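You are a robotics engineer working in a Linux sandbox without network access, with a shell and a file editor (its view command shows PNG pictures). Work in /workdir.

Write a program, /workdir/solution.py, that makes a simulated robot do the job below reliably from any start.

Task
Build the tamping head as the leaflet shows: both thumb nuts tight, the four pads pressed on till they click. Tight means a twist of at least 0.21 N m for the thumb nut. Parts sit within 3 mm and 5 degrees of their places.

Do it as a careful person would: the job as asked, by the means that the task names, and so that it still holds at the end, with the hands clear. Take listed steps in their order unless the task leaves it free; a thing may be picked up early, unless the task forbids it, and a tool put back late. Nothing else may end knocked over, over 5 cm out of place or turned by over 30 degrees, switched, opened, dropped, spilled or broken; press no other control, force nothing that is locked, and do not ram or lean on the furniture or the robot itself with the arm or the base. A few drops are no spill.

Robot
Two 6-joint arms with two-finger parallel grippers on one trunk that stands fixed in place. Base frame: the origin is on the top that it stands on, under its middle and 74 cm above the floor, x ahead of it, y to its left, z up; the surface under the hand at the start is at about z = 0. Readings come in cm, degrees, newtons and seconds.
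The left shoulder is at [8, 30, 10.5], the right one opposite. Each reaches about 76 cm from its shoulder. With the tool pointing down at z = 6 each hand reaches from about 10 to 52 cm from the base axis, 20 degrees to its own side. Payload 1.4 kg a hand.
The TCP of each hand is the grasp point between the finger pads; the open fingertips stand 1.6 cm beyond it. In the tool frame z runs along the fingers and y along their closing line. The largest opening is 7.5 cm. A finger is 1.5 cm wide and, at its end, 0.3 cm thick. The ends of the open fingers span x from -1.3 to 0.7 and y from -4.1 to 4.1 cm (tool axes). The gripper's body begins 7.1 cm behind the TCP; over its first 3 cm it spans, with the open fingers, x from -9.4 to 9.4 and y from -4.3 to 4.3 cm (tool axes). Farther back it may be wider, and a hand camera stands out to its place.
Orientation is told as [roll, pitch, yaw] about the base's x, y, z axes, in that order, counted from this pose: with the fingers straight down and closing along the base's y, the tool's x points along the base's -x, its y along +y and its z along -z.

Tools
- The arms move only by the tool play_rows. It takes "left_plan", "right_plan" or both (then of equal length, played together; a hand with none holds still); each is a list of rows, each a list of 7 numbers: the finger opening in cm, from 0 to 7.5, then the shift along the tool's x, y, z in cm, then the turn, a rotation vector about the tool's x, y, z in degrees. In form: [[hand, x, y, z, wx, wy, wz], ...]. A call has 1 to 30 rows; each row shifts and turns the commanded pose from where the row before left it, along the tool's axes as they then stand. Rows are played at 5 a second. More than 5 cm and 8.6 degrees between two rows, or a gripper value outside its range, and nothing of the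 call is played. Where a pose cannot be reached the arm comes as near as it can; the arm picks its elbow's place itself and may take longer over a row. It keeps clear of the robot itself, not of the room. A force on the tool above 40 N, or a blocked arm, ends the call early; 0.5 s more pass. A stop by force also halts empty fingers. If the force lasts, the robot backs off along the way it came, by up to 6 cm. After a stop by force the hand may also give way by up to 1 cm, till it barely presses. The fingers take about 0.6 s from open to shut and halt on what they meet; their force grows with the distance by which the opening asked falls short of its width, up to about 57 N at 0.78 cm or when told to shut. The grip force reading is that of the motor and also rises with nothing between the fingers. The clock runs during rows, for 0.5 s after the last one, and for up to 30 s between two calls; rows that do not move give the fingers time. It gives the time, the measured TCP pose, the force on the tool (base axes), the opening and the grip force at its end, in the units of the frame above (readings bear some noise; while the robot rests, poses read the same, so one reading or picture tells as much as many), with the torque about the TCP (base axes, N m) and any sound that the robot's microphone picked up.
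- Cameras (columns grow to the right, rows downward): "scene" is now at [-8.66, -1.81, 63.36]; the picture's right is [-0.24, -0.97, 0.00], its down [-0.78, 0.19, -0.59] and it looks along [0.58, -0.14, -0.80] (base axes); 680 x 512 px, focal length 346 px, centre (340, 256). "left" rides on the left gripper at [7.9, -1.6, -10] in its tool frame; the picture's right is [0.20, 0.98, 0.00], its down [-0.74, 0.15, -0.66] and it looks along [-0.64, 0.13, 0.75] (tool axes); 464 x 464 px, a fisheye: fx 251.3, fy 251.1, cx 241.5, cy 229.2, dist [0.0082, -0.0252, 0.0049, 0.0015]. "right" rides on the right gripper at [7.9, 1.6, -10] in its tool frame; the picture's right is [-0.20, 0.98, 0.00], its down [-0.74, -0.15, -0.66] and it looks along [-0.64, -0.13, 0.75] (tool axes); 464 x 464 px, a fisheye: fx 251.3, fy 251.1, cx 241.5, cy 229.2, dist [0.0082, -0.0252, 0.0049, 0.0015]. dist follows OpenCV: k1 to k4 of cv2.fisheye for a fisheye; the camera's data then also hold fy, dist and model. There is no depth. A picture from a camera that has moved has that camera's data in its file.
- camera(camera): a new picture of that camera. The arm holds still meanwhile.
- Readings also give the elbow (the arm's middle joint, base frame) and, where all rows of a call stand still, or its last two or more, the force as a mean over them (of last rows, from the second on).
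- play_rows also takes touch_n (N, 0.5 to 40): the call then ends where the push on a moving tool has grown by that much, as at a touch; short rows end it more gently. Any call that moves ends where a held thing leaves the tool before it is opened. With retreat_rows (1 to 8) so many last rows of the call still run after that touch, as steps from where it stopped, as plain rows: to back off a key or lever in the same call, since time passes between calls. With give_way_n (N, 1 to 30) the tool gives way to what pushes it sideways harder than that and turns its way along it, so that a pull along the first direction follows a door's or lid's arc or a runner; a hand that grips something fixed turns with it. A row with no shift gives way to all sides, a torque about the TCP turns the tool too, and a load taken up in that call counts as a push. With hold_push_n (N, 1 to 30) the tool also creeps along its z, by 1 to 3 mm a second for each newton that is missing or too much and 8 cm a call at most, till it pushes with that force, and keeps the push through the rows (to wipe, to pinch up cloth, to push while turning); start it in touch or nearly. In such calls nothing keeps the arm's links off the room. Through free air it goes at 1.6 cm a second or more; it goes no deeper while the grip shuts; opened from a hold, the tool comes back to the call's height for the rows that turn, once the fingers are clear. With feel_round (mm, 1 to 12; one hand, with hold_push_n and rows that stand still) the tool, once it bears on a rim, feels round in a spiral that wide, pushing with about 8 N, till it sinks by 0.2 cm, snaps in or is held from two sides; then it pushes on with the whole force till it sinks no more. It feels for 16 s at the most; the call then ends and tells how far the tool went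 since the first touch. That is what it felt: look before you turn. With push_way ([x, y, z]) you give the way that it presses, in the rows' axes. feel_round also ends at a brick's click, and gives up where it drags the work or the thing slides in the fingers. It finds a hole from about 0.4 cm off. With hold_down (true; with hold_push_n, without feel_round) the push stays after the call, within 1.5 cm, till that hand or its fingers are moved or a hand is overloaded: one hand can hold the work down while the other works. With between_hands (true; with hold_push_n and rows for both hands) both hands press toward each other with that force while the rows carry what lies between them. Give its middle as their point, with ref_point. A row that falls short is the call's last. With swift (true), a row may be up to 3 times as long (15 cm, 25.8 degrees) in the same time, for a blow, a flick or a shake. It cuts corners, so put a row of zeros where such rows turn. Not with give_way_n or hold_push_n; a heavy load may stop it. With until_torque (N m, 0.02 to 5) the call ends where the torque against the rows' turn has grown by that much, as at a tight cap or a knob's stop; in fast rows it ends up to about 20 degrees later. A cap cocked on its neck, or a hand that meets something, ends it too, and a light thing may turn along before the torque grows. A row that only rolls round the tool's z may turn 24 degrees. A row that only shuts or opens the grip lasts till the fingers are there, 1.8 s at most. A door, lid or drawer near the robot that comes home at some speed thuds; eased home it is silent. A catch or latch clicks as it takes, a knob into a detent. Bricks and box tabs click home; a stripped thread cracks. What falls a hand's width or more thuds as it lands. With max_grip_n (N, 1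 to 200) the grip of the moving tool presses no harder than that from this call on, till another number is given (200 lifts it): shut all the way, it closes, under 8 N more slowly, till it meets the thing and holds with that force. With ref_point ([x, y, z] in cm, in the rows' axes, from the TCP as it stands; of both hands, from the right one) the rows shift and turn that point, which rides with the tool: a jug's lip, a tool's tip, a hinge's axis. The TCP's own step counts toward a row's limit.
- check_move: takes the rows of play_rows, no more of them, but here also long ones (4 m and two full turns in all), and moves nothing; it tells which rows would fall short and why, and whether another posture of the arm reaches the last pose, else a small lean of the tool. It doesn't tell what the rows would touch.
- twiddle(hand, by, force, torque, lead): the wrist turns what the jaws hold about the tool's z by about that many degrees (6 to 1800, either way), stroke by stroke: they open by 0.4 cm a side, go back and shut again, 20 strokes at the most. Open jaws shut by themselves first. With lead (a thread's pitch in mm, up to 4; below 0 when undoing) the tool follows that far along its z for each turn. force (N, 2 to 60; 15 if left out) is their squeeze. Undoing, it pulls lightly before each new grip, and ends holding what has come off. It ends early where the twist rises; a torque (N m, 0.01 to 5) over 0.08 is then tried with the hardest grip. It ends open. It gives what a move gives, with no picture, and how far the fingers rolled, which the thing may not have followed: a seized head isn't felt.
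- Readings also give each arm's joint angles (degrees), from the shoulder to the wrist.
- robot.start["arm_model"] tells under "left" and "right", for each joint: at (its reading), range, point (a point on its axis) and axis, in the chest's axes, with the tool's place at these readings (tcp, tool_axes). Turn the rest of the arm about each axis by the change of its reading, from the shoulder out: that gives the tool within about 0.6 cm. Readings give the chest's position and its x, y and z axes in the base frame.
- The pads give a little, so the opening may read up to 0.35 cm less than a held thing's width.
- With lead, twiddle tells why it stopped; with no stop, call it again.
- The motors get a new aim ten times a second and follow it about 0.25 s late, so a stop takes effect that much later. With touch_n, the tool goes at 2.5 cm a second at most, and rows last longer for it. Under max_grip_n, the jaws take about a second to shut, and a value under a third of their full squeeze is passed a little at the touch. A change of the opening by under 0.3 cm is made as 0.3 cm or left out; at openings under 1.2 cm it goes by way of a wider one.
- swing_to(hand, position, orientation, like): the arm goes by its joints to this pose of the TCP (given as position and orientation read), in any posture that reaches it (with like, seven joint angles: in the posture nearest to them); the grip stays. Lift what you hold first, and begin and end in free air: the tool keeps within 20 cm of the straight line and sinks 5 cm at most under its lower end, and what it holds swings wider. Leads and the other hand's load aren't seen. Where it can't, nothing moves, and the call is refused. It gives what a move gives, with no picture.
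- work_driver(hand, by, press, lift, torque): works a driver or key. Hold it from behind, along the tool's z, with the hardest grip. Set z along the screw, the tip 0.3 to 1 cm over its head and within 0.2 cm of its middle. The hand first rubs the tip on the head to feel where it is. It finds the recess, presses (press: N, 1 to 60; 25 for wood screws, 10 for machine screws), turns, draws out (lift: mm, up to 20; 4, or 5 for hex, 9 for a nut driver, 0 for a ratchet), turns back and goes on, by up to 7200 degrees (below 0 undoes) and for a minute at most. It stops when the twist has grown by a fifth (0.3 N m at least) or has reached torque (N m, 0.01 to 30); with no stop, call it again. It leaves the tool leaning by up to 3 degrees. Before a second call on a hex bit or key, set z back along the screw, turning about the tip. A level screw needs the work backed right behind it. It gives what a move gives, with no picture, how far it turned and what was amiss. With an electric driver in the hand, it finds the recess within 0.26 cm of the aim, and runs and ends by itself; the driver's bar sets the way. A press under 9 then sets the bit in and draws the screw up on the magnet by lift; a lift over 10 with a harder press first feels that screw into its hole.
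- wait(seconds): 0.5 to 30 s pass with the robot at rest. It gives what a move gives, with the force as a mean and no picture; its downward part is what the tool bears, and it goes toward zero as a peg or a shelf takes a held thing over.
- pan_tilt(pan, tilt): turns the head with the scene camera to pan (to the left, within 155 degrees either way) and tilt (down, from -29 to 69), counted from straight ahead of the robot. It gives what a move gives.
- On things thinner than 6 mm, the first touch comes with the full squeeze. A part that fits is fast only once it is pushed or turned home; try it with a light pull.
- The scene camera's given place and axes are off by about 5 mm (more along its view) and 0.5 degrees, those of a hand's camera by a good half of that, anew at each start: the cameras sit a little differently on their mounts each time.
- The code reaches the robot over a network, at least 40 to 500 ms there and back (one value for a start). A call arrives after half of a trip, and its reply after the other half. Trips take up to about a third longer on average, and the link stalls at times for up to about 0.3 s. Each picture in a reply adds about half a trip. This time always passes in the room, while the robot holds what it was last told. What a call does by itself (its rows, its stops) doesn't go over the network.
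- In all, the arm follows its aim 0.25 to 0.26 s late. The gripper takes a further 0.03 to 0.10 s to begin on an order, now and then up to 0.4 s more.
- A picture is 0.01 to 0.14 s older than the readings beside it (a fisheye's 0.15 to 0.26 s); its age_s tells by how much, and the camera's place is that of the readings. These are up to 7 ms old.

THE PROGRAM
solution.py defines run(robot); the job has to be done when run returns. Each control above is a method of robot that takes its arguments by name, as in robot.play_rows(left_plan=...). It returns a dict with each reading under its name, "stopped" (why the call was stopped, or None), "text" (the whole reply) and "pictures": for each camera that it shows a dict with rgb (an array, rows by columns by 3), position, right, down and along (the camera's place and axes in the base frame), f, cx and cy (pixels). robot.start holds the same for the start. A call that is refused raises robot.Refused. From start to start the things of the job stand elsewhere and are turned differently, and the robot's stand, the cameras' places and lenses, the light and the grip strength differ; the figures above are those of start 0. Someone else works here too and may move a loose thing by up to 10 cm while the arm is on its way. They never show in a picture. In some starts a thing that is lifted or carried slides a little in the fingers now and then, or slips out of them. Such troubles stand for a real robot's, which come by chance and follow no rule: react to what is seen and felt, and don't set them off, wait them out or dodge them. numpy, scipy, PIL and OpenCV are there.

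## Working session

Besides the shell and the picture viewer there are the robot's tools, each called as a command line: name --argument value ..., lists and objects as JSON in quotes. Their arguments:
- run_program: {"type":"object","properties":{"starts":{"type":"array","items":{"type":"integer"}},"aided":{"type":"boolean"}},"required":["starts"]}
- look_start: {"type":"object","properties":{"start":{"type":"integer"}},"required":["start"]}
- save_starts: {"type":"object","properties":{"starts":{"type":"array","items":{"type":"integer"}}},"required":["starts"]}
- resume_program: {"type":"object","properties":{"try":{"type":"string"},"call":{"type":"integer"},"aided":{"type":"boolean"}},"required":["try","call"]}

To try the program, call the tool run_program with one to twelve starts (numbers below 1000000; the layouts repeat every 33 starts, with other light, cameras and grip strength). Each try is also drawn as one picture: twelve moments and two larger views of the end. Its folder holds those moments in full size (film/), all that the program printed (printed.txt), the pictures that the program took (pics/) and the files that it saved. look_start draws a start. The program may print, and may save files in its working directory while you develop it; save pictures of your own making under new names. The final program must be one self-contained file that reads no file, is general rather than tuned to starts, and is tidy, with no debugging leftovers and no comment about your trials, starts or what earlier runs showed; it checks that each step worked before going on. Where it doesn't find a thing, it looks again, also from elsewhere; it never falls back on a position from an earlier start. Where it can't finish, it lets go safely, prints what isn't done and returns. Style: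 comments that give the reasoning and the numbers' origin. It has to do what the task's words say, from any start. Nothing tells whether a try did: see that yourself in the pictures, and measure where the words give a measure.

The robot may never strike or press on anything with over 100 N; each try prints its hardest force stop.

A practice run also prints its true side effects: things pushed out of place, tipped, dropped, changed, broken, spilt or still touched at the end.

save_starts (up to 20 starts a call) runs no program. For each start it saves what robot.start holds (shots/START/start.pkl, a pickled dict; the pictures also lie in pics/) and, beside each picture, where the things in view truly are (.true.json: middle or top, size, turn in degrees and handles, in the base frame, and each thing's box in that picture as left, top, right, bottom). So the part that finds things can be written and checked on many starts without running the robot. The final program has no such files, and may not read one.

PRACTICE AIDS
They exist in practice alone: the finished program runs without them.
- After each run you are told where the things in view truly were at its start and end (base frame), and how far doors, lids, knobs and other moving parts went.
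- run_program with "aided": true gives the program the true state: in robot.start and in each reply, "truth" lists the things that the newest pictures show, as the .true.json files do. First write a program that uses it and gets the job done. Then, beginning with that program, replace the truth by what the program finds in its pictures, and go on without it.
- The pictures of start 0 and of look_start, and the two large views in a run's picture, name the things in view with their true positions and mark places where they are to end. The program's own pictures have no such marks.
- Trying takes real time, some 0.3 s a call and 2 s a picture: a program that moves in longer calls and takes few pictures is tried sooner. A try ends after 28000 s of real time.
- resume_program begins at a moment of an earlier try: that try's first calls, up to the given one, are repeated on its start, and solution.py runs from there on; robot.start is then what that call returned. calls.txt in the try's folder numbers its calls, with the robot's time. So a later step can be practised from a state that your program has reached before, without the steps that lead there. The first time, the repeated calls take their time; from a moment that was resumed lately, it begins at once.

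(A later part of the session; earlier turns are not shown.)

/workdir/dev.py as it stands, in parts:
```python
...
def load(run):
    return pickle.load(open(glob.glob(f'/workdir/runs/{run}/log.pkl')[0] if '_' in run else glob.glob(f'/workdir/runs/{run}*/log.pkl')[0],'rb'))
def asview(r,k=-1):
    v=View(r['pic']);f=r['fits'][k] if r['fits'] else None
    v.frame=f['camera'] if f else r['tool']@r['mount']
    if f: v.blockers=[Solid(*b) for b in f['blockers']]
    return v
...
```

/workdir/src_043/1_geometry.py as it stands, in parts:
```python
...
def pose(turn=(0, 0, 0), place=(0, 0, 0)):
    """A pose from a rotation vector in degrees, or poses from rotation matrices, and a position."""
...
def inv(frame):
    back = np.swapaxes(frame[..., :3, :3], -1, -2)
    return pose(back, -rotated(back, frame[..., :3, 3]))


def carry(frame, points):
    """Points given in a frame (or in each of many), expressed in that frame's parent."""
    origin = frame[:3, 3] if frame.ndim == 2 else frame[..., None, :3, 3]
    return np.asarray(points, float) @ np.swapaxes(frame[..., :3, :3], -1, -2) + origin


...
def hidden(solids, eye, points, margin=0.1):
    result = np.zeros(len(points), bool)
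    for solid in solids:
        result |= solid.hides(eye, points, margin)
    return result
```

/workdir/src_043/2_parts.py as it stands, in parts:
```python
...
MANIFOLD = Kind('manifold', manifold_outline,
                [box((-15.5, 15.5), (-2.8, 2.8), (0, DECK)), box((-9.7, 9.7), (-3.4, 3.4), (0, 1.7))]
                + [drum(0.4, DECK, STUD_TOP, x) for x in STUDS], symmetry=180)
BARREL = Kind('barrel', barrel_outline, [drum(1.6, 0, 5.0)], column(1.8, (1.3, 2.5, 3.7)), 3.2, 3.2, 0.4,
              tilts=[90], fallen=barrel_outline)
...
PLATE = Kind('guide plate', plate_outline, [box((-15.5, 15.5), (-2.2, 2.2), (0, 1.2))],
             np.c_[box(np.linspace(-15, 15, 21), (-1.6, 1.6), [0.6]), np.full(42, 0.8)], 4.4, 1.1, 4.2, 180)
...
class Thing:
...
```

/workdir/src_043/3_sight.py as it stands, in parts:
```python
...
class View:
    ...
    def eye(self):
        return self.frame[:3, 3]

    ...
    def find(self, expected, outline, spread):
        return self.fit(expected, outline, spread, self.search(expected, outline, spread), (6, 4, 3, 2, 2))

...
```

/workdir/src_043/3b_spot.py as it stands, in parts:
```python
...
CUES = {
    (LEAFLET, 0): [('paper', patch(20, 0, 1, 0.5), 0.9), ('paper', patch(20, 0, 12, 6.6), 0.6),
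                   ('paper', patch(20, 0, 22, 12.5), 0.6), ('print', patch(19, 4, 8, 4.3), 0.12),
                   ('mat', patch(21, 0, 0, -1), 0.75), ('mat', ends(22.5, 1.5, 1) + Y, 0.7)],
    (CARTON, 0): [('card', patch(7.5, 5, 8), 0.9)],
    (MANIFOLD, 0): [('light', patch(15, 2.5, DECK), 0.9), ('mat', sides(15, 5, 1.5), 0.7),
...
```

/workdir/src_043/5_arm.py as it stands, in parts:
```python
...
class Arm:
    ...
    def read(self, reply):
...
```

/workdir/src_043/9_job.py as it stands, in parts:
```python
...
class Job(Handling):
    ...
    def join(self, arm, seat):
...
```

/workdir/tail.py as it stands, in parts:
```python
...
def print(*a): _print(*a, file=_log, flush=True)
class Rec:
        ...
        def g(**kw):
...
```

```bash
cd /workdir && cat src/2_parts.py | sed -n 1,266p
```

```text
# ---------------------------------------------------------------------------- the parts

# Sizes as measured on the parts.
PORTS = (-9.0, -3.0, 3.0, 9.0)  # spigots, and the plate's bushes, along the manifold
STUDS = (-13.8, 13.8)
DECK = 2.4  # the manifold's top face
SPIGOT_TOP = 3.05
STUD_TOP = 9.9
BARREL_TOP = DECK + 5.0
ROD_TOP = SPIGOT_TOP + 7.6
PLATE_TOP = BARREL_TOP + 1.2

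# Colour weights on the balanced picture. Each is high on the inside of an edge, and scaled so
# that a clear edge drops by 2 or more.
LIGHT = np.array([1, 0, 0]) / 25  # metal and white; the mat has little red
STEEL = np.array([0, 0, 1]) / 22  # the same, where it borders on orange
DARK = np.array([0, -1, 0]) / 15
BLUE = np.array([-0.6, -0.4, 1]) / 11
BRASS = np.array([0.6, 0.4, -1]) / 14
ORANGE = np.array([1, -0.6, -0.4]) / 14
UNGREEN = np.array([1, -1, 0]) / 14  # grey, which in the shade is no lighter than the mat

# An outline is a table of edge samples: point, tangent, outward direction, colour weight.


def straight(start, end, outward, colour, spacing=0.3):
    start, end = np.array(start, float), np.array(end, float)
    count = max(2, int(length(end - start) / spacing))
    points = start + np.outer((np.arange(count) + 0.5) / count, end - start)
    rest = np.r_[(end - start) / length(end - start), outward, colour]
    return np.c_[points, np.tile(rest, (count, 1))]


def ring(radius, z, colour, x=0.0, count=32):
    out = circle(count)
    return np.c_[out * radius + (x, 0, z), np.cross(Z, out), out, np.tile(colour, (count, 1))]


def near(edges, eye):
    return edges[((eye - edges[:, :3]) * edges[:, 6:9]).sum(1) > 0]


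def far(edges, eye):
    return edges[((eye - edges[:, :3]) * edges[:, 6:9]).sum(1) <= 0]


def flanks(radius, low, high, colour, eye, spacing=0.25):
    """The two sides of an upright cylinder as the eye sees them; none if it looks along them."""
    away = max(length(eye[:2]), 1e-6)
    if away < 1.5 * radius:
        return np.zeros((0, 12))
    towards, share = eye * (1, 1, 0) / away, radius / away
    sides = [towards * share + sign * np.sqrt(1 - share ** 2) * np.cross(Z, towards) for sign in (1, -1)]
    return np.vstack([straight(out * radius + low * Z, out * radius + high * Z, out, colour, spacing) for out in sides])


def stripe(radius, low, high, colour, eye):
    """Both edges of a stripe round an upright cylinder, where it faces the eye."""
    edges = [near(ring(radius, z, colour, count=24), eye / 2) for z in (low, high)]
    edges[0][:, 6:9], edges[1][:, 6:9] = -Z, Z
    return np.vstack(edges)


def silhouette(radius, low, high, colour, eye):
    top = (far if eye[2] > high else near)(ring(radius, high, colour), eye)
    foot = (near if eye[2] > low else far)(ring(radius, low, colour), eye)
    top[:, 8], foot[:, 8] = 1, -1
    return np.vstack([top, foot, flanks(radius, low, high, colour, eye)])


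def rectangle(half_x, half_y, z, colour):
    return np.vstack(
        [straight((-half_x, s * half_y, z), (half_x, s * half_y, z), s * Y, colour, 0.4) for s in (1, -1)]
        + [straight((s * half_x, -half_y, z), (s * half_x, half_y, z), s * X, colour, 0.25) for s in (1, -1)])


def manifold_outline(eye):
    holes = [ring(0.2, SPIGOT_TOP, -LIGHT, x, 10) for x in PORTS]
    tips = [ring(0.39, STUD_TOP, LIGHT, x, 12) for x in STUDS]
    return np.vstack([rectangle(15.5, 2.83, DECK, LIGHT)] + holes + tips)


def barrel_outline(eye):
    return silhouette(1.58, 0.0, 4.95, BLUE, eye)


def mouth_outline(eye):
    """Of a barrel on the manifold only the rim is true; the bright metal eats into its other edges."""
    return far(ring(1.6, 5.0, BLUE), eye)


def tip_outline(eye):
    """A piston rod's chamfered tip and the dark groove under it."""
    return np.vstack([near(ring(0.59, 7.45, LIGHT, count=20), eye), far(ring(0.48, 7.6, LIGHT, count=20), eye),
                      near(ring(0.59, 7.06, LIGHT, count=12), eye)])


def rod_outline(eye):
    piston = ring(1.21, 1.5, STEEL)
    shank = Solid(drum(0.6, 1.5, 7.6))  # it mirrors its surroundings and shows no edge of its own
    return np.vstack([piston[~shank.hides(eye, piston[:, :3], 0.05)], near(ring(1.26, 0.6, ORANGE), eye),
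                      tip_outline(eye)])


def plate_outline(eye):
    top, foot = rectangle(15.5, 2.2, 1.2, DARK), rectangle(15.5, 2.2, 0.0, DARK)
    bushes = [ring(radius, 1.2, sign * LIGHT, x, 20) for x in PORTS for radius, sign in ((0.97, 1), (0.62, -1))]
    return np.vstack([far(top, eye), near(foot, eye)] + bushes)


def nut_outline(eye):
    return np.vstack([silhouette(1.48, 0.7, 1.7, BRASS, eye), ring(0.4, 1.7, -BRASS, count=16)])


def pad_outline(eye):
    """From above its rim shows; from close beside it, the two grooves round it and the hub under it."""
    slope = np.degrees(np.arctan2(eye[2] - 1.8, length(eye[:2]) - 2.1))
    edges = [near(ring(2.1, 1.18, LIGHT + UNGREEN), eye)]
    hub = [flanks(1.15, 0, 1.1, 2 * UNGREEN, eye, 0.15)]
    if slope > 10:
        edges.append(far(ring(2.1, 2.5, LIGHT + UNGREEN), eye))
        hub.append(near(ring(1.15, 0, 2 * UNGREEN, count=20), eye))
    if slope > 15:
        edges.append(flanks(2.1, 1.18, 2.5, LIGHT + UNGREEN, eye))
    if slope < 40 and length(eye) < 20:
        edges += [stripe(2.1, z, z + 0.27, -1.5 * LIGHT, eye) for z in (1.42, 1.92)]
    else:
        edges.append(near(ring(2.1, 2.48, LIGHT), eye))
    if slope < 25:
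        edges += [table[~Solid(drum(2.1, 1.18, 2.5)).hides(eye, table[:, :3], 0)] for table in hub]
    return np.vstack(edges)


def holder_outline(eye):
    return np.vstack([far(rectangle(9.4, 2.2, 1.6, DARK), eye), near(rectangle(9.4, 2.2, 0.0, DARK), eye)])


def leaflet_outline(eye):
    """The front edge, and the sides as far up as the mat lies behind them."""
    return np.vstack([straight((-20, 0, 0), (20, 0, 0), -Y, LIGHT, 0.5)]
                     + [straight((s * 21, 0.7, 2), (s * 21, 5.5, 10), s * X, LIGHT, 0.5) for s in (1, -1)])


def turned_outline(pieces, eye, holes=()):
    """A round part from any side: the silhouette of its cylinders (radius, low, high, colour), and
    the holes in its ends (radius, z, colour)."""
    tables = [ring(*hole, count=16) for hole in holes if (eye[2] > hole[1]) == (hole[1] > 0)]
    for piece, other in zip(pieces, pieces[::-1]):
        edges = silhouette(*piece, eye)
        tables.append(edges[~Solid(drum(*other[:3])).hides(eye, 2 * edges[:, :3] - eye, 0)])
    return np.vstack(tables)


def fallen_rod_outline(eye):
    """The seal, and the bright middle of the shank, whose flanks mirror the mat."""
    return np.vstack([stripe(1.26, 0.55, 1.05, ORANGE, eye), flanks(0.45, 2.0, 7.3, LIGHT + UNGREEN, eye)])


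def fallen_nut_outline(eye):
    return turned_outline([(1.48, 0.7, 1.7, BRASS), (0.78, 0, 0.7, BRASS)], eye, [(0.4, z, -LIGHT) for z in (0, 1.7)])


def fallen_pad_outline(eye):
    pieces = [(2.1, 1.18, 2.5, LIGHT + UNGREEN), (1.15, 0, 1.18, LIGHT + UNGREEN)]
    edges = turned_outline(pieces, eye, [(0.6, 0, -LIGHT)])
    return np.vstack([edges, near(ring(2.1, 2.48, LIGHT), eye)]) if eye[2] > 2.5 + length(eye[:2]) / 2 else edges


def column(radius, heights):
    return [(0, 0, z, radius) for z in heights]


class Kind:
    """bodies: its convex pieces. balls: a cover of it (x, y, z, radius) for when it is carried.
    width and grip: how wide it is between the fingers, and how high above its foot they pinch it.
    weight: in newtons. symmetry: after how many degrees of yaw it looks the same; 0 if it is round.
    give: by how much, at most, a grip reads short of its width.
    tilts and fallen: how far its axis may be from the upright once it has fallen over, and its outline then."""

    def __init__(self, name, outline, bodies, balls=(), width=None, grip=None, weight=None, symmetry=0, give=0.5,
                 tilts=(), fallen=None):
        self.name, self.outline, self.balls, self.symmetry = name, outline, np.array(balls), symmetry
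        self.width, self.grip, self.weight, self.give = width, grip, weight, give
        self.tilts, self.fallen = (0, *tilts), fallen
        self.solids, self.corners = [Solid(corners) for corners in bodies], np.vstack(bodies)
        self.top = self.corners[:, 2].max()

    def resting(self, tilt, yaw, site):
        """The frame in which it rests on the mat with its middle over a site. Its y axis is level."""
        turn = turns(Z, yaw) @ turns(Y, tilt)
        lowest = (self.corners @ turns(Y, tilt)[2]).min()
        return pose(turn, (site - turn[..., 2] * self.top / 2) * (1, 1, 0) - lowest * Z)

    def fills(self, gap):
        """Whether shut fingers that are this far apart have such a part between them."""
        return -self.give < gap - self.width < 0.25


MANIFOLD = Kind('manifold', manifold_outline,
                [box((-15.5, 15.5), (-2.8, 2.8), (0, DECK)), box((-9.7, 9.7), (-3.4, 3.4), (0, 1.7))]
                + [drum(0.4, DECK, STUD_TOP, x) for x in STUDS], symmetry=180)
BARREL = Kind('barrel', barrel_outline, [drum(1.6, 0, 5.0)], column(1.8, (1.3, 2.5, 3.7)), 3.2, 3.2, 0.4,
              tilts=[90], fallen=barrel_outline)
ROD = Kind('piston rod', rod_outline, [drum(1.25, 0, 1.5), drum(0.6, 1.5, 7.6)],
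           column(1.3, [0.9]) + column(0.7, (2.5, 4, 5.5, 7)), 1.2, 6.1, 0.7, tilts=[96], fallen=fallen_rod_outline)
PLATE = Kind('guide plate', plate_outline, [box((-15.5, 15.5), (-2.2, 2.2), (0, 1.2))],
             np.c_[box(np.linspace(-15, 15, 21), (-1.6, 1.6), [0.6]), np.full(42, 0.8)], 4.4, 1.1, 4.2, 180)
NUT = Kind('thumb nut', nut_outline, [drum(1.5, 0.65, 1.7), drum(0.8, 0, 0.65)], column(1.5, [1.2]), 3.0, 1.35, 0.6,
           tilts=[90, 47, 180], fallen=fallen_nut_outline)
PAD = Kind('pad', pad_outline, [drum(2.1, 1.1, 2.5), drum(1.2, 0, 1.1)], column(2.1, [1.8]), 4.2, 1.7, 0.3,
           give=1.5, tilts=[90, 45, 180], fallen=fallen_pad_outline)

# Things to keep clear of, with a margin for how roughly they are found. The leaflet's frame lies in
# the middle of its front edge; it leans back along y by 30 degrees, and the wall stands 22 cm behind that edge.
HOLDER = Kind('piston holder', holder_outline, [box((-9.5, 9.5), (-2.3, 2.3), (0, 1.7))],
              np.c_[box(np.linspace(-8, 8, 9), (-1, 1), [0.8]), np.full(18, 1.3)], symmetry=180)
CARTON = Kind('carton', None, [box((-9.5, 9.5), (-7.5, 7.5), (0, 9))], symmetry=180)
LEAFLET = Kind('leaflet', leaflet_outline,
               [np.vstack([box((-21.4, 21.4), (-0.8, 21), [0]), box((-21.4, 21.4), (14.5, 18), [27.5])]),
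                box((-150, 150), (20, 60), (0, 150))], symmetry=360)


class Thing:
    def __init__(self, kind, frame, doubt=1.0):
        self.kind, self.frame, self.doubt = kind, frame, doubt  # doubt: how far off it may stand, one deviation

    @property
    def place(self):
        return self.frame[:3, 3]

    @property
    def site(self):
        """The point of the mat under its middle."""
        return carry(self.frame, self.kind.top / 2 * Z) * (1, 1, 0)

    @property
    def tilt(self):
        """The nearest of the tilts at which it can rest."""
        actual = np.degrees(np.arccos(np.clip(self.frame[2, 2], -1, 1)))
        return min(self.kind.tilts, key=lambda tilt: abs(tilt - actual))

    @property
    def outline(self):
        return self.kind.fallen if self.tilt else self.kind.outline

    def solids(self, parent=np.eye(4)):
        return [solid.at(parent @ self.frame) for solid in self.kind.solids]


def joint_outline(things):
    """The outline of several things, without the edges that they hide from each other."""
    solids = [thing.solids() for thing in things]

    def outline(eye):
        tables = []
        for thing, own in zip(things, solids):
            own_outline = mouth_outline if thing.kind is BARREL else thing.kind.outline
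            edges = own_outline(carry(inv(thing.frame), eye))
            turn = thing.frame[:3, :3].T
            edges = np.c_[carry(thing.frame, edges[:, :3]), edges[:, 3:6] @ turn, edges[:, 6:9] @ turn, edges[:, 9:]]
            others = [solid for group in solids if group is not own for solid in group]
            tables.append(edges[~hidden(others, eye, edges[:, :3])])
        return np.vstack(tables)
    return outline
```

```bash
cd /workdir && cat > t.py <<'E'
from dev import *
L=load('043_start114')
last={}
for n in sorted(L['truth']):
    t=L['truth'][n];t=t if isinstance(t,list) else t['things']
    s=sorted((x['name'][-3:],tuple(x['centre']),x.get('tilt')) for x in t if x['name'] in('cylinder barrel','piston rod') and abs(x['centre'][0]-31.3)<7 and abs(x['centre'][1]-3.1)<9 and 4<x['centre'][2]<8)
    new=[a for a in s if a not in last]
    for a in s: last[a]=1
    if new and n<900: print(n,new)
E
python t.py | cut -c1-220 | head -50
```

```text
62 [('rel', (32.8, 5.3, 6.8), 0)]
64 [('rel', (33.0, 5.4, 6.1), 2)]
70 [('rel', (33.0, 5.6, 4.9), 0)]
110 [('rel', (29.6, 0.4, 7.0), 1)]
112 [('rel', (29.6, 0.5, 5.9), 1)]
117 [('rel', (29.6, 0.7, 4.9), 0)]
188 [('rel', (26.2, -4.6, 6.6), 1)]
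190 [('rel', (26.3, -4.3, 6.4), 1)]
198 [('rel', (26.2, -4.3, 4.9), 0)]
350 [('rel', (36.0, 10.3, 7.2), 0)]
352 [('rel', (36.3, 10.6, 6.1), 1)]
359 [('rel', (36.4, 10.5, 4.9), 0)]
384 [('rod', (36.4, 10.5, 6.8), 0)]
452 [('rel', (33.1, 5.6, 4.9), 0), ('rod', (33.1, 5.6, 6.8), 0)]
480 [('rel', (26.2, -4.2, 4.9), 0), ('rod', (26.2, -4.2, 6.8), 0)]
511 [('rod', (29.6, 0.7, 6.8), 0)]
```

```bash
cd /workdir && cat > t.py <<'E'
import glob,re
for f in sorted(glob.glob('runs/0[34][0-9]_start*/log.txt')):
    L=open(f).read().split('\n')
    for i,l in enumerate(L):
        if l.startswith('MARK ate0'):
            j=i
            while j>0 and not L[j].startswith('  sink'): j-=1
            k=j
            while L[k].startswith('  sink'): k-=1
            z=[float(re.findall(r'-?\d+\.\d*',x)[2]) for x in L[k+1:j+1]]
            ins=[x for x in L[j:i] if 'inspect' in x]
            v=[float(x) for x in re.findall(r'-?\d+\.\d*',ins[-1])] if ins else None
            if v and (z[-1]>0.15 or abs(v[4])>0.4 or abs(v[2])>.2): print(f[5:-8],z,len(ins),v[2],v[4],v[6])
            else: print('.',end='')
E
python t.py; cat src/5_arm.py
```

```text
.032_start0 [1.58, 0.38, 0.2, 0.16] 1 -0.02 0.06 0.95
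..032_start2 [1.28, 0.36, 0.33, 0.33] 1 -0.01 -0.13 1.0
032_start22 [1.57, 1.11, 0.39, 0.18, 0.18, 0.18] 1 0.0 0.11 1.0
032_start24 [1.73, 1.13, 0.84, 0.51, 0.4, 0.38] 1 0.03 -0.08 0.91
.......036_start3 [2.09, 0.78, 0.48, 0.33, 0.28] 1 -0.01 -0.01 0.98
......038_start22 [1.11, 0.43, 0.43, 0.42] 1 0.37 -1.76 0.99
038_start3 [2.12, 0.62, 0.38, 0.36, 0.36] 1 -0.03 0.01 0.98
.039_start37 [1.59, 0.6, 0.35, 0.36, 0.35] 1 0.31 1.77 0.86
........039_start56 [1.25, 0.4, 0.4, 0.39] 1 0.01 0.01 0.99
.....040_start4 [1.4, 0.69, 0.41, 0.42, 0.41] 1 0.39 -1.92 0.88
.040_start8 [1.27, 0.76, 0.4, 0.41, 0.41] 1 0.0 -0.11 1.0
...........043_start106 [1.22, 0.5, 0.41, 0.41] 1 0.02 -0.03 0.95
043_start113 [1.22, 0.37, 0.36, 0.36] 1 0.31 -1.95 0.96
043_start114 [1.58, 0.75, 0.42, 0.41, 0.42] 1 0.33 -2.1 1.0
.....043_start129 [1.31, 0.74, 0.35, 0.35, 0.35] 1 0.0 -0.01 0.99
043_start147 [1.32, 0.84, 0.42, 0.42, 0.42] 1 0.3 2.09 0.87
.

# ---------------------------------------------------------------------------- moving an arm

# As measured on the joints, in degrees: how far friction lets each trail its command, how that
# grows with each N m of load, how far each N m makes it sag, and how far its link trails the
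# motor through play in the gears.
BAND = np.array([0.3, 0.28, 0.3, 0.55, 0.55, 0.45])
BAND_GROWTH = 0.12
SAG = np.array([0, 0.035, 0.02, 0.55, 1.0, 0])
SLACK = np.array([0.17, 0.06, 0.03, 0.03, 0.09, 0.06])
STIFFNESS = np.radians([80, 80, 80, 10, 10, 10])  # N m for each degree of lag
USUAL_LOADS = np.array([0, 7, 4.5, 0, 0, 0])
WIDE_OPEN = 7.5

# What is unknown of an arm, with its spread: each joint's offset (degrees), its change with the
# joint's load (degrees for each N m), the step from the camera's stated mount to its true one,
# and the shift and tilt of the arm as a whole.
ARM_SPREAD = ([0.6, 0.7, 0.7, 2.6, 1.8, 2.8] + [0.01, 0.15, 0.25, 0.35, 0.4, 0.01]
              + [0.25, 0.25, 0.4, 0.35, 0.35, 0.35] + [0.15, 0.15, 0.2, 0.3, 0.4])


class Arm:
    """Joint angles are true ones, as far as known, unless they are called reading or command.
    Those two go with the stated linkage."""

    def __init__(self, robot, side, errors):
        self.robot, self.side, self.errors = robot, side, errors
        self.stated = self.linkage = Linkage(robot.start, side)
        self.opening, self.held, self.command, self.clicked = WIDE_OPEN, None, None, False
        self.habit = np.zeros((2, 6))  # what this arm adds to the middle and to the width of each band
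        self.read(robot.start)
        self.stated_mount = inv(self.stated.place(self.reading)) @ View(robot.start['pictures'][side]).frame

    def read(self, reply):
        self.reply = reply
        turn = Rotation.from_euler('xyz', reply[self.side + '_orientation'], degrees=True).as_matrix() @ DOWN
        told = np.array(reply[self.side + '_joint angles'])[self.linkage.moving]
        # The pose is read to finer steps than the joint angles.
        finer = self.stated.solve(pose(turn, reply[self.side + '_position']))
        self.reading = finer if abs(finer - told).max() < 1 else told
        self.gap = reply[self.side + '_finger_gap']
        self.clicked |= any(sound in str(reply.get('heard')) for sound in ('snap', 'click'))
        if self.command is None or 'commanded pose is now the measured' in reply['text']:
            self.command = self.reading

    def footing(self, errors):
        """How the arm as a whole is moved from the stated one. At the start the TCP is read in its true
        place, so this takes back the shift that the joints' offsets cause there."""
        tcp = self.stated.tool[:3, 3]
        offset = np.radians(errors[:6]) @ self.stated.levers(self.stated.rest, tcp)
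        return shift(*tcp - offset) @ to_pose(np.r_[errors[18:], 0]) @ shift(*-tcp)

    def burden(self, joints):
        """The torque of the held part on each joint; the motors do not know of it."""
        if self.held is None:
            return np.zeros(6)
        middle = self.linkage.place(joints) @ self.held.frame @ np.r_[self.held.kind.balls[:, :3].mean(0), 1]
        return -self.linkage.levers(joints, middle[..., :3])[..., 2] * self.held.kind.weight / 100

    def error(self, joints, errors=None):
        errors = self.errors if errors is None else errors
        return errors[..., :6] + errors[..., 6:12] * (self.linkage.loads(joints) + self.burden(joints) - USUAL_LOADS)

    @property
    def pull(self):
        """For each joint, the way it was last pulled, from -1 to 1."""
        return np.clip((self.command - self.reading) / 0.15, -1, 1)

    @property
    def joints(self):
        return self.reading + self.error(self.reading) - SLACK * self.pull

    @property
    def tool(self):
        return self.linkage.place(self.joints)

    @property
    def mount(self):
        return self.stated_mount @ to_pose(self.errors[12:18])

    def trail(self, joints, way):
        """How far each joint trails its command while it turns that way. For way 0 it is the middle
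        of the band in which friction holds the joint."""
        loads, burden = self.linkage.loads(joints), self.burden(joints)
        width = BAND + BAND_GROWTH * abs(loads + burden) + self.habit[1]
        return way * width - SAG * loads - burden / STIFFNESS + self.habit[0]

    def balls(self, joints, opening, held=None, stated=False):
        """Arm, hand and load as balls: centres for each posture, and radii."""
        linkage = self.stated if stated else self.linkage
        hand = hand_balls(opening, self.mount[:3, 3])
        if held is not None:
            hand = np.vstack([hand, np.c_[carry(held.frame, held.kind.balls[:, :3]), held.kind.balls[:, 3]]])
        centres, radii = arm_balls(linkage, joints)
        return np.concatenate([carry(linkage.place(joints), hand[:, :3]), centres], -2), np.r_[hand[:, 3], radii]

    def anchor(self):
        """Rows count from the commanded pose, which no reading tells and which drifts; a swing sets it."""
        command = np.clip(self.reading + self.trail(self.reading, 0), *self.linkage.limits)
        tool = self.stated.place(command)
        orientation = Rotation.from_matrix(tool[:3, :3] @ DOWN).as_euler('xyz', degrees=True)
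        try:
            reply = self.robot.swing_to(hand=self.side, position=tool[:3, 3].tolist(), orientation=orientation.tolist())
        except self.robot.Refused:
            return
        self.command = command
        self.read(reply)

    def play(self, commands, **options):
        """Plays joint commands, one a row or split where that is too long. Tells whether all were played."""
        if np.isnan(commands).any():
            raise Trouble('a move is out of reach')
        path = [self.command]
        for command in commands:
            ends = np.array([path[-1], np.clip(command, *self.linkage.limits)])
            for count in itertools.count(1):
                tools = self.linkage.place(np.linspace(*ends, count + 1))
                steps = to_step(inv(tools[:-1]) @ tools[1:])
                if length(steps[:, :3]).max() < 4 and length(steps[:, 3:]).max() < 8.3:
                    break
            path.extend(np.linspace(*ends, count + 1)[1:])
        tools = self.linkage.place(np.array(path))
        rows = np.c_[np.full(len(path) - 1, self.opening), to_step(inv(tools[:-1]) @ tools[1:])]
        for first in range(0, len(rows), 30):
            try:
                reply = self.robot.play_rows(**{self.side + '_plan': rows[first:first + 30].tolist()}, **options)
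            except self.robot.Refused as refusal:
                raise Trouble(f'a move was refused ({refusal})') from refusal
            self.command = path[min(first + 30, len(rows))]
            self.read(reply)
            if reply['stopped'] or 'out of reach' in reply['text']:
                self.anchor()  # a stop leaves the command some degrees off what is read
                return False
        return True

    def lead(self, path):
        """Commands that lead each joint by what it trails. A joint that need not move is left be."""
        at, command, commands = self.joints, self.command, []
        way = np.zeros(6)
        for goal in path:
            moves = (abs(goal - at) > 0.12) | ((goal - at) * way > 0)
            way, at = np.where(moves, np.sign(goal - at), way), np.where(moves, goal, at)
            reading = goal - self.error(goal - self.errors[:6]) + way * SLACK
            command = np.where(moves, reading + self.trail(reading, way), command)
            commands.append(command)
        return commands

    def steady(self, commands, free=True, **options):
        """Plays commands and lets the arm come to rest. The robot takes up a small change of the
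        command only along with a larger one, so the shoulder's is stirred within its friction.
        A free move, one that touches nothing, shows how far the joints trail."""
        before, last = self.reading, commands[-1]
        recent = last - [self.command, *commands][max(len(commands) - 3, 0)]
        down = recent[1] > 0 if abs(recent[1]) > 1 else last[1] > (before + self.trail(before, 0))[1]
        if len(commands) > 3 and recent[1]:
            down = recent[1] > 0
        stirred = last - SHOULDER * (0.6 if down else -0.6)
        done = self.play([*commands, stirred, last, stirred, last], **options)
        if done and free:
            way = np.sign(recent) * ((self.reading - before) * np.sign(recent) > 0.15) * (abs(recent) > 0.05)
            surprise = np.clip(self.command - self.reading - self.trail(self.reading, way), -0.5, 0.5)
            self.habit = np.clip(self.habit + 0.25 * surprise * (abs(way), way), [[-0.6], [-0.2]], 0.6)
        return done

    def follow(self, path, **options):
        return self.steady(self.lead(path), **options)

    def line(self, goal, pace, start=None):
        """Postures along the straight line to a tool pose, pace cm (or twice as many degrees) apart."""
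        start = self.tool if start is None else start
        step = to_step(inv(start) @ goal)
        count = int(max(length(step[:3]), length(step[3:]) / 2) / pace) + 1
        path = self.linkage.solve(np.array([start @ to_pose(step * (i + 1) / count) for i in range(count)]))
        if self.linkage.leeway(path - self.errors[:6]).min() < 0.5:
            raise Trouble('a straight move is out of reach')
        return path

    def glide(self, goal, pace=1.0, **options):
        return self.follow(self.line(goal, pace), **options)

    def landing(self, goal, point, joints, span):
        """The turns of the shoulder and the wrist that take a point of the tool from where a posture
        has it to where the goal pose has it. With a span, the tool's yaw is brought right too."""
        tool = self.linkage.place(joints)
        spot = carry(tool, point)
        rates = np.radians(np.c_[self.linkage.levers(joints, spot), self.linkage.hinges(joints)[1][:, 2]]).T
        miss = np.r_[carry(goal, point) - spot, np.radians(to_step(goal @ inv(tool))[5])]
        free = [1, 3, 4, 5] if span else [1, 3, 4]
        change = np.zeros(6)
        change[free] = np.linalg.solve(rates[:len(free), free], miss[:len(free)])
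        aside = rates[:, 3:] @ change[3:] * (1, 1, 1, span)
        return change, length(aside)

    def settle(self, goal, point, height, within=0.05, span=0.0):
        """Stops a height above a tool pose, so that lowering by the shoulder alone, with the other
        joints held by their friction, lands a point of the tool within so much of its place.
        The heavy joints move in jerks, so the wrist makes up for their small errors."""
        posture = self.linkage.solve(goal)
        if self.linkage.leeway(posture - self.errors[:6]) < 1:
            raise Trouble('a place is out of reach')
        hover = self.linkage.swung_up(posture, carry(goal, point), height)
        if abs(hover - self.joints).max() > 2.5 and not self.glide(self.linkage.place(hover), 0.7):
            raise Trouble('the way to a place is barred')
        for number in range(8):
            off = posture - self.joints
            coarse = np.where(abs(off) > (0.35, np.inf, 1.2, np.inf, np.inf, np.inf if span else 1.5), off, 0)
            change, miss = self.landing(goal, point, self.joints + SHOULDER * off + coarse, span)
            sink = change[1] + hover[1] - self.joints[1]  # what the shoulder lacks of the hovering height
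            change = coarse + np.where(abs(change) > 0.05, change, 0)
            change[1] = sink if abs(sink) > 0.55 else 0
            if miss < within and not change[:3].any():
                return
            if number > 2: print('  settle slow', number, '%.2f' % miss, self.robot.n)  #DBG
            if miss > 1.0 and number > 2:
                raise Trouble('something holds the hand back')
            self.steady([self.nudged(change)] * 2)

    def nudged(self, change):
        """The command for a small change of the joints; it errs on the short side. Pitch joints that
        are to stay get the middle of their bands, where a jolt does not shift them."""
        way = np.sign(change)
        lag = np.maximum((self.command - self.reading) * way, self.trail(self.reading, 0.85 * way) * way)
        rest = np.where(PITCH, self.reading + self.trail(self.reading, 0), self.command)
        return np.where(way, self.reading + change + way * lag + SLACK * (way - self.pull), rest)

    def lower(self, point, z, **options):
        """Lowers (or raises) a point of the tool to a height by the shoulder alone."""
        spot = carry(self.tool, point)
        change = self.linkage.swung_up(self.joints, spot, z - spot[2]) - self.joints
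        rest = self.nudged(np.zeros(6))
        start = np.where(SHOULDER, self.reading + self.trail(self.reading, np.sign(change)), rest)
        return self.steady([rest, *np.linspace(start, start + change, 2 + int(abs(z - spot[2]) / 0.3))], **options)

    def pressing(self):
        """By how many degrees the shoulder lags on its way down, beyond what friction explains."""
        return (self.command - self.reading - self.trail(self.reading, 1))[1]

    def relax(self):
        """Takes the push off the joints without moving them."""
        self.play([self.reading + self.trail(self.reading, 0)] * 2)

    def set_opening(self, opening, **options):
        self.opening = opening
        self.play([self.nudged(np.zeros(6))] * (6 if opening == 0 else 2), **options)

    def bearing(self, point, force):
        """The command that makes the tool, as it stands, bear with a force on a point."""
        lag = self.linkage.levers(self.joints, point) @ force / 100 / STIFFNESS
        return self.reading + lag + self.trail(self.reading, np.clip(lag / 0.5, -1, 1))
```

```bash
cd /workdir && cat tail.py e10.py && cat src/3_sight.py
```

```text
# ======== development harness
import pickle, time, traceback
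np.set_printoptions(precision=2, suppress=True, linewidth=170)
LOG = dict(calls=[], views=[], marks={})
KINDS = {k.name: k for k,_ in CUES}
_print = print; _log = open('log.txt', 'w')
def print(*a): _print(*a, file=_log, flush=True)
class Rec:
    def __init__(s, robot): s._r = robot; s.n = 0; s.start = robot.start; s.Refused = robot.Refused
    def __getattr__(s, k):
        f = getattr(s._r, k)
        def g(**kw):
            try: r = f(**kw)
            except s.Refused as e: s.n += 1; print('  #%d %s REFUSED' % (s.n, k), str(e)[:200]); raise
            s.n += 1
            if s.n > 2200: raise RuntimeError('too many calls')
            if r.get('heard'): print('  #%d heard' % s.n, r['heard'])
            if k == 'camera' and 'truth' in r: LOG.setdefault('truth', {})[s.n] = r['truth']
            LOG['calls'].append((s.n, k, kw, {a: b for a, b in r.items() if a not in ('pictures', 'truth')}))
            if k == 'camera': s.pic = r['pictures'][kw['camera']]
            if k == 'camera' and kw['camera'] == 'scene': LOG.setdefault('scenes', []).append((s.n, s.pic))
            odd = [l for l in r['text'].split('\n') if l and l.split(':')[0] not in r and 'allow a turn' not in l]
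            if odd and k != 'camera': print('  #%d %s' % (s.n, k), ' | '.join(odd)[:420])
            return r
        return g
_look = SeeingArm.look
def look(self, *a, **k):
    v = _look(self, *a, **k)
    v.rec = dict(n=self.robot.n, side=self.side, pic=self.robot.pic, tool=self.tool, mount=self.mount, gap=self.gap, fits=[],
                 manifold=self.manifold, held=self.held and (self.held.kind.name, self.held.frame))
    LOG['views'].append(v.rec); return v
SeeingArm.look = look
_find = View.find
def find(self, expected, outline, spread):
    f = _find(self, expected, outline, spread)
    if hasattr(self, 'rec'):
        e = self.visible(f.frame, outline); p, n = self.drawn(f.frame, e)
        ok = np.zeros(0, bool)
        if len(e):
            q, st = self.edges_near(p, n, e[:, 9:], 2); ok = (st > 1) & (abs(((q - p) * n).sum(1)) < 1)
        self.rec['fits'].append(dict(name=outline.__name__, camera=self.frame, expected=expected, spread=spread, frame=f.frame, cov=f.covariance, share=f.share, count=f.count, px=p, ok=ok,
                                     blockers=[(b.corners, b.planes) for b in self.blockers]))
    return f
View.find = find
def th(t): return t and (t.kind.name, t.frame.copy(), t.doubt)
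def mark(job, name):
    LOG['marks'][name] = dict(n=job.robot.n, start=job.robot.start, stood=list(job.stood), loose=[th(t) for t in job.loose], fitted=[th(t) for t in job.fitted], furniture=[th(t) for t in job.furniture],
        arms=[dict(state=a.state.copy(), spread=a.spread.copy(), manifold=a.manifold, calibrated=a.calibrated, opening=a.opening, command=a.command, reading=a.reading, gap=a.gap, habit=a.habit, held=th(a.held)) for a in job.arms])
    print('MARK', name, 'call', job.robot.n)
def restore(robot, folder, name):
    m = pickle.load(open('/workdir/runs/%s/log.pkl' % folder, 'rb'))['marks'][name]
    robot.resumed = robot.start; robot.start = m['start']; robot.n = m['n']; job = Job(robot); T = lambda t: t and Thing(KINDS[t[0]], *t[1:])
    job.loose, job.fitted, job.furniture = [T(t) for t in m['loose']], [T(t) for t in m['fitted']], [T(t) for t in m['furniture'] if isinstance(t, tuple)]
    for a, d in zip(job.arms, m['arms']):
        a.state[:] = d.pop('state'); d['held'] = T(d['held']); a.__dict__.update(d); a.linkage = a.stated.moved(a.footing(a.errors)); a.reply = robot.resumed
    job.stood = m['stood']
    return job
main = run
def run(robot):
    robot = Rec(robot); t = time.time()
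    end = 'ok'
    try: main(robot)
    except Exception as e: print(traceback.format_exc()[-1500:]); end = repr(e)[:100]
    _print(end, 'last', list(LOG['marks'])[-2:], 'troubles', sum(k.startswith('trou') for k in LOG['marks']), 'real %.0f' % (time.time() - t))
    pickle.dump(LOG, open('log.pkl', 'wb'))

def start_number(robot, among):
    for s in among:
        st = pickle.load(open('/workdir/shots/%d/start.pkl' % s, 'rb'))
        a, b = (cv2.resize(np.asarray(x['pictures']['scene']['rgb'], np.float32), (68, 51), interpolation=cv2.INTER_AREA) for x in (st, robot.start))
        if abs(a - b).mean() < 2: return s
def main(robot):
    job = restore(robot, '041_start14', 'trouble463'); robot.n = 479
    L = pickle.load(open('/workdir/runs/041_start14/log.pkl', 'rb'))
    r = [v for v in L['views'] if v['n'] == 480][0]; arm = job.arms[0]
    job.loose = [t for t in job.loose if t.kind is not PLATE]
    arm.held = Thing(PLATE, r['held'][1]); arm.opening = 0; arm.read(robot.resumed); arm.anchor()
    job.stood.append(np.array([35.2, 39.3, 0]))
    first = [True]
    def step():
        if first.pop() if first else False:
            job.enter(arm, SEATS[PLATE][0], [])
            raise RuntimeError('no trouble')
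        job.fit(PLATE, 0)
    job.persist(step)
    job.persist(job.withdraw)
    mark(job, 'end')

# ---------------------------------------------------------------------------- pictures

MAT_GREEN = 94  # the mat's green in a well exposed picture
EDGE_NOISE = 0.9  # px; well above the scatter, as neighbouring samples share their errors


def deviations(*sizes):
    return np.diag(np.square(sizes))


class View:
    """A picture with its lens, its brightness evened out by that of the green mat."""

    def __init__(self, picture):
        self.frame = pose(squared_up([picture['right'], picture['down'], picture['along']]), picture['position'])
        self.focal = np.array([picture['f'], picture.get('fy', picture['f'])])
        self.centre = np.array([picture['cx'], picture['cy']]) - 0.5
        self.fisheye = picture.get('dist')
        self.blockers = []  # solids in the base frame that may stand in the way
        image = np.asarray(picture['rgb'], np.float32)
        red, green, blue = cv2.split(cv2.blur(image, (5, 5)) + 1)
        mat = (green > red + 10) & (green > 1.12 * red) & (green > 0.95 * blue)
        self.image = image * float(np.clip(MAT_GREEN / np.median(green[mat]), 0.8, 1.35)) if mat.sum() > 500 else image

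    def bend(self, angle):
        square, k = angle ** 2, self.fisheye
        return 1 + square * (k[0] + square * (k[1] + square * (k[2] + square * k[3])))

    def pixels(self, points):
        """Pixels of points in the base frame."""
        local = carry(inv(self.frame), points)
        if self.fisheye is None:
            return local[..., :2] / np.maximum(local[..., 2:], 1e-3) * self.focal + self.centre
        off = length(local[..., :2]) + 1e-9
        angle = np.arctan2(off, local[..., 2])
        scale = angle * self.bend(np.minimum(angle, 1.3)) / off
        return local[..., :2] * scale[..., None] * self.focal + self.centre

    def on_level(self, pixels, z):
        """Where the rays of these pixels meet the height z (far away if they never do)."""
        flat = (np.asarray(pixels, float) - self.centre) / self.focal
        forward = np.ones(flat.shape[:-1])
        if self.fisheye is not None:
            angle = off = length(flat) + 1e-9
            for _ in range(6):
                angle = off / self.bend(angle)
            flat, forward = flat * (np.sin(angle) / off)[..., None], np.cos(angle)
        ray = np.concatenate([flat, forward[..., None]], -1) @ self.frame[:3, :3].T
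        return self.eye + ray * (z - self.eye[2]) / np.minimum(ray[..., 2:], -1e-3)

    @property
    def eye(self):
        return self.frame[:3, 3]

    def shows(self, points, border=4):
        pixels = self.pixels(points)
        inside = ((pixels > border) & (pixels < np.array(self.image.shape[1::-1]) - border)).all(-1)
        if self.fisheye is not None:  # the lens's image circle ends 62 degrees off its axis
            inside &= length(pixels - self.centre) < 268 - border
        return inside & ~hidden(self.blockers, self.eye, points)

    def colours(self, pixels):
        """Colours at an array of pixels (two or more leading axes); NaN outside the picture."""
        grid = np.asarray(pixels, np.float32).reshape(-1, pixels.shape[-2], 2)
        found = cv2.remap(self.image, grid[..., 0], grid[..., 1], cv2.INTER_LINEAR, borderValue=[np.nan] * 4)
        return found.reshape(pixels.shape[:-1] + (3,))

    def visible(self, frame, outline):
        edges = outline(carry(inv(frame), self.eye))
        return edges[self.shows(carry(frame, edges[:, :3]))]

    def drawn(self, frame, edges):
        """The pixels of an outline's samples, and their outward normals in the picture."""
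        pixels = self.pixels(carry(frame, edges[:, :3]))
        along = self.pixels(carry(frame, edges[:, :3] + 0.01 * edges[:, 3:6])) - pixels
        out = self.pixels(carry(frame, edges[:, :3] + 0.01 * edges[:, 6:9])) - pixels
        normals = along[:, ::-1] * (1, -1) / (length(along)[:, None] + 1e-12)
        return pixels, normals * np.sign((normals * out).sum(1))[:, None]

    def rates(self, frame, points):
        """How the pixels of points move with a step of their frame: points x 2 x 6."""
        pixels = self.pixels(carry(frame, points))
        return np.stack([(self.pixels(carry(frame @ to_pose(step), points)) - pixels) / 1e-3
                         for step in np.eye(6) * 1e-3], -1)

    def edges_near(self, pixels, normals, colours, reach):
        """For each sample the edge of its colour within reach: its pixel and its strength."""
        steps = np.arange(-reach - 1.5, reach + 1.51, 0.5)
        across = pixels[:, None] + steps[:, None] * normals[:, None]
        aside = (normals[:, ::-1] * (0.8, -0.8))[:, None]
        profile = sum(self.colours(across + k * aside) for k in (-1, 0, 1)) / 3
        change = np.nan_to_num(profile[:, :-4] - profile[:, 4:])
        drop = (change * colours[:, None]).sum(-1)
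        steps, each = steps[2:-2], np.arange(len(pixels))
        peaks = drop[:, 1:-1] * (drop[:, 1:-1] >= drop[:, :-2]) * (drop[:, 1:-1] > drop[:, 2:])
        best = np.argmax(peaks * np.exp(-0.5 * (steps[1:-1] / reach) ** 2), 1) + 1
        before, top, after = (drop[each, best + k] for k in (-1, 0, 1))
        offset = steps[best] + np.clip(0.25 * (before - after) / np.minimum(before - 2 * top + after, -1e-6), -0.5, 0.5)
        return pixels + offset[:, None] * normals, peaks[each, best - 1]

    def search(self, frame, outline, spread):
        """Coarse to fine, the pose whose outline meets the most edges. spread is the covariance
        of the step, in its own frame, that takes frame to the true pose."""
        root, reach, strayed = np.linalg.cholesky(spread), np.inf, np.zeros(6)
        while reach > 2.3:
            edges = self.visible(frame, outline)
            if len(edges) < 8:
                break
            edges = edges[np.linspace(0, len(edges) - 1, min(len(edges), 120)).astype(int)]
            pixels, normals = self.drawn(frame, edges)
            rates = self.rates(frame, edges[:, :3]) @ root
            squares, axes = np.linalg.eigh(np.einsum('npk,npl->kl', rates, rates) / len(edges))
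            sizes = np.sqrt(np.maximum(squares, 1e-9))  # px for one deviation along each axis
            widths = np.minimum(3 * sizes, reach)
            gauge = 1.5  # half the px between tries, widened till there are few enough of them
            while np.prod(2 * np.round(widths / gauge / 2) + 1) > 15000:
                gauge *= 1.1
            counts = np.round(widths / gauge / 2)
            grid = np.meshgrid(*(np.arange(-n, n + 1) * 2 * gauge / size for n, size in zip(counts, sizes)))
            steps = np.stack(grid, -1).reshape(-1, 6) @ axes.T
            moved = pixels + (steps @ rates.reshape(-1, 6).T).reshape(len(steps), -1, 2)
            change = self.colours(moved - 1.3 * gauge * normals) - self.colours(moved + 1.3 * gauge * normals)
            score = np.clip(np.nan_to_num(np.einsum('snc,nc->sn', change, edges[:, 9:])), -1, 2.5).mean(1)
            best = steps[np.argmax(score - 0.012 * ((strayed + steps) ** 2).sum(1))]
            frame, strayed = frame @ to_pose(root @ best), strayed + best
            reach = min(reach / 2, 3 * gauge) * (gauge > 1.5)
        return frame

    def find(self, expected, outline, spread):
        return self.fit(expected, outline, spread, self.search(expected, outline, spread), (6, 4, 3, 2, 2))

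    def fit(self, expected, outline, spread, start=None, reaches=(4, 3, 2, 2)):
        """Fits an outline to the picture's edges, held towards expected by spread."""
        prior = np.linalg.inv(spread)
        frame = expected if start is None else start
        edges = self.visible(frame, outline)
        if len(edges) < 8:
            return Fit(expected, spread, [])
        for reach in reaches:
            pixels, normals = self.drawn(frame, edges)
            found, strength = self.edges_near(pixels, normals, edges[:, 9:], reach)
            rates = np.einsum('npk,np->nk', self.rates(frame, edges[:, :3]), normals)
            for power in (1, 1, 2, 2):
                miss = ((found - self.pixels(carry(frame, edges[:, :3]))) * normals).sum(1)
                weight = np.clip(strength - 0.7, 0, 1) / (1 + (miss / (0.35 * reach)) ** 2) ** power / EDGE_NOISE ** 2
                knowledge = prior + rates.T @ (rates * weight[:, None])
                pull = rates.T @ (weight * miss) - prior @ to_step(inv(expected) @ frame)
                frame = frame @ to_pose(np.linalg.solve(knowledge, pull))
        met = (strength > 1) & (abs(miss) < 1)
        return Fit(frame, np.linalg.inv(knowledge), met)


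class Fit:
    """A fitted pose, its covariance, and how many (and what share) of the samples met an edge."""

    def __init__(self, frame, covariance, met):
        self.frame, self.covariance, self.count = frame, covariance, sum(met)
        self.share = self.count / max(len(met), 1)
        self.surplus = 2 * self.count - len(met)  # over the samples that met none

    def good(self, share=0.5, count=15):
        return bool(self.share >= share and self.count >= count)
```

```bash
cd /workdir && cat > t.py <<'E'
from dev import *
K={k.name:k for k,_ in CUES}
def jo(things,skip=()):
    solids = [thing.solids() for thing in things]
    def outline(eye):
        tables = []
        for thing, own in zip(things, solids):
            if thing.kind in skip: continue
            own_outline = mouth_outline if thing.kind is BARREL else thing.kind.outline
            edges = own_outline(carry(inv(thing.frame), eye))
            turn = thing.frame[:3, :3].T
            edges = np.c_[carry(thing.frame, edges[:, :3]), edges[:, 3:6] @ turn, edges[:, 6:9] @ turn, edges[:, 9:]]
            others = [solid for group in solids if group is not own for solid in group]
            tables.append(edges[~hidden(others, eye, edges[:, :3])])
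        return np.vstack(tables)
    return outline
for run in ['043_start114','043_start113','043_start147','040_start4','039_start37','043_start106']:
    L=load(run);M=L['marks'];a,b=M['ate0']['n'],M['nut0']['n']
    fitted=[Thing(K[t[0]],t[1]) for t in M['ate0']['fitted']];W=[Thing(MANIFOLD,np.eye(4))]+fitted
    print(run)
    for r in L['views']:
        if not(a<r['n']<=b and r['held']): continue
        ks=[k for k,f in enumerate(r['fits']) if f['name']=='outline']
        if not ks: continue
        f=r['fits'][ks[0]];v=asview(r,ks[0]);out=[]
        fits=[]
        for s in (0,1,-1):
            Ws=[t if t.kind is not PLATE else Thing(PLATE,t.frame@pose((0,2*s,0),(0,0,.37*abs(s)))) for t in W]
            fits.append(v.find(f['expected'],jo(Ws),f['spread']))
        best=max(fits,key=lambda x:x.surplus);fn=v.find(f['expected'],jo(W,[PLATE]),f['spread'])
        h=(r['tool']@r['held'][1])[:3,3];x=carry(inv(best.frame),h)[0];tip=np.array([13.8*np.sign(x),0,9.9])
        d=lambda g:(carry(g.frame,tip)-carry(best.frame,tip))
        print(' ',r['n'],'%+.0f'%x,' '.join('%.2f/%d'%(g.share,g.count) for g in fits),'| no plate %.2f/%d'%(fn.share,fn.count),'asis',d(fits[0]),'np',d(fn))
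E
python t.py
```

```text
043_start114
  556 -14 0.82/197 0.72/175 0.86/205 | no plate 0.88/114 asis [ 0.01  0.   -0.  ] np [-0.01 -0.   -0.01]
  558 -14 0.82/199 0.66/164 0.84/207 | no plate 0.84/112 asis [ 0.  0. -0.] np [-0.01  0.01 -0.02]
  583 +14 0.42/102 0.50/122 0.89/218 | no plate 0.80/90 asis [-0.03 -0.07 -0.05] np [-0.03 -0.07 -0.06]
  649 +14 0.44/130 0.52/154 0.87/250 | no plate 0.87/127 asis [-0.03 -0.05 -0.06] np [-0.02 -0.04 -0.06]
  715 +14 0.50/127 0.48/121 0.69/177 | no plate 0.75/89 asis [-0.15 -0.05  0.1 ] np [ 0.07 -0.07 -0.03]
  781 +14 0.39/84 0.46/99 0.65/139 | no plate 0.79/80 asis [-0.18  0.01 -0.01] np [ 0.03 -0.06 -0.05]
  848 +14 0.58/170 0.61/178 0.79/235 | no plate 0.78/113 asis [-0.11 -0.06  0.1 ] np [ 0.07 -0.05 -0.  ]
  850 +14 0.48/141 0.61/177 0.76/223 | no plate 0.81/117 asis [-0.07 -0.03 -0.  ] np [ 0.05 -0.07 -0.03]
043_start113
  383 -14 0.53/188 0.58/211 0.76/275 | no plate 0.86/157 asis [-0.11  0.08  0.  ] np [-0.11  0.11 -0.02]
  385 -14 0.53/177 0.57/191 0.77/257 | no plate 0.89/143 asis [-0.12  0.08  0.  ] np [-0.12  0.1  -0.02]
  407 +14 0.87/266 0.74/225 0.64/198 | no plate 0.86/132 asis [0. 0. 0.] np [ 0.05 -0.01  0.02]
  409 +14 0.87/257 0.74/216 0.62/182 | no plate 0.85/127 asis [0. 0. 0.] np [ 0.04 -0.01  0.01]
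043_start147
  569 -14 0.51/81 0.81/130 0.54/86 | no plate 0.88/81 asis [-0.04  0.07 -0.08] np [-0.04  0.07 -0.07]
  571 -14 0.50/79 0.85/134 0.54/84 | no plate 0.85/77 asis [-0.06  0.07 -0.04] np [-0.06  0.07 -0.05]
  596 +14 0.67/199 0.55/165 0.40/121 | no plate 0.61/92 asis [0. 0. 0.] np [-0.14  0.08  0.07]
  598 +14 0.67/189 0.56/165 0.41/121 | no plate 0.66/98 asis [0. 0. 0.] np [-0.14  0.09  0.07]
040_start4
  466 -14 0.48/216 0.54/249 0.73/338 | no plate 0.79/187 asis [ 0.01  0.   -0.02] np [-0.15  0.07  0.02]
  528 -14 0.70/160 0.60/138 0.81/184 | no plate 0.79/82 asis [-0.01  0.01 -0.  ] np [-0.03 -0.01  0.  ]
  530 -14 0.72/157 0.62/139 0.83/185 | no plate 0.83/85 asis [-0.    0.01 -0.01] np [-0.02 -0.01  0.  ]
  556 +14 0.66/107 0.69/112 0.37/58 | no plate 0.57/41 asis [0.02 0.04 0.06] np [ 0.01 -0.02 -0.02]
  559 +14 0.73/112 0.71/108 0.39/57 | no plate 0.60/41 asis [0. 0. 0.] np [-0.05 -0.06 -0.03]
039_start37
  340 -14 0.53/237 0.81/365 0.51/233 | no plate 0.79/185 asis [-0.04  0.02  0.02] np [-0.04  0.01  0.02]
  342 -14 0.50/216 0.84/365 0.49/216 | no plate 0.80/182 asis [ 0.01  0.04 -0.01] np [-0.03  0.02  0.01]
  373 +14 0.71/118 0.58/96 0.43/70 | no plate 0.51/38 asis [0. 0. 0.] np [-0.04  0.06  0.01]
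  375 +14 0.78/125 0.64/101 0.44/67 | no plate 0.58/42 asis [0. 0. 0.] np [-0.04  0.02  0.01]
043_start106
  326 -14 0.68/84 0.44/52 0.67/83 | no plate 0.44/17 asis [0. 0. 0.] np [-0.01 -0.    0.03]
  328 -14 0.71/75 0.48/49 0.70/74 | no plate 0.48/16 asis [0. 0. 0.] np [-0.03 -0.01 -0.  ]
  354 +14 0.78/90 0.67/77 0.37/44 | no plate 0.68/39 asis [0. 0. 0.] np [ 0.05 -0.01  0.01]
  356 +14 0.83/91 0.70/77 0.44/48 | no plate 0.83/44 asis [0. 0. 0.] np [0.03 0.01 0.01]
```

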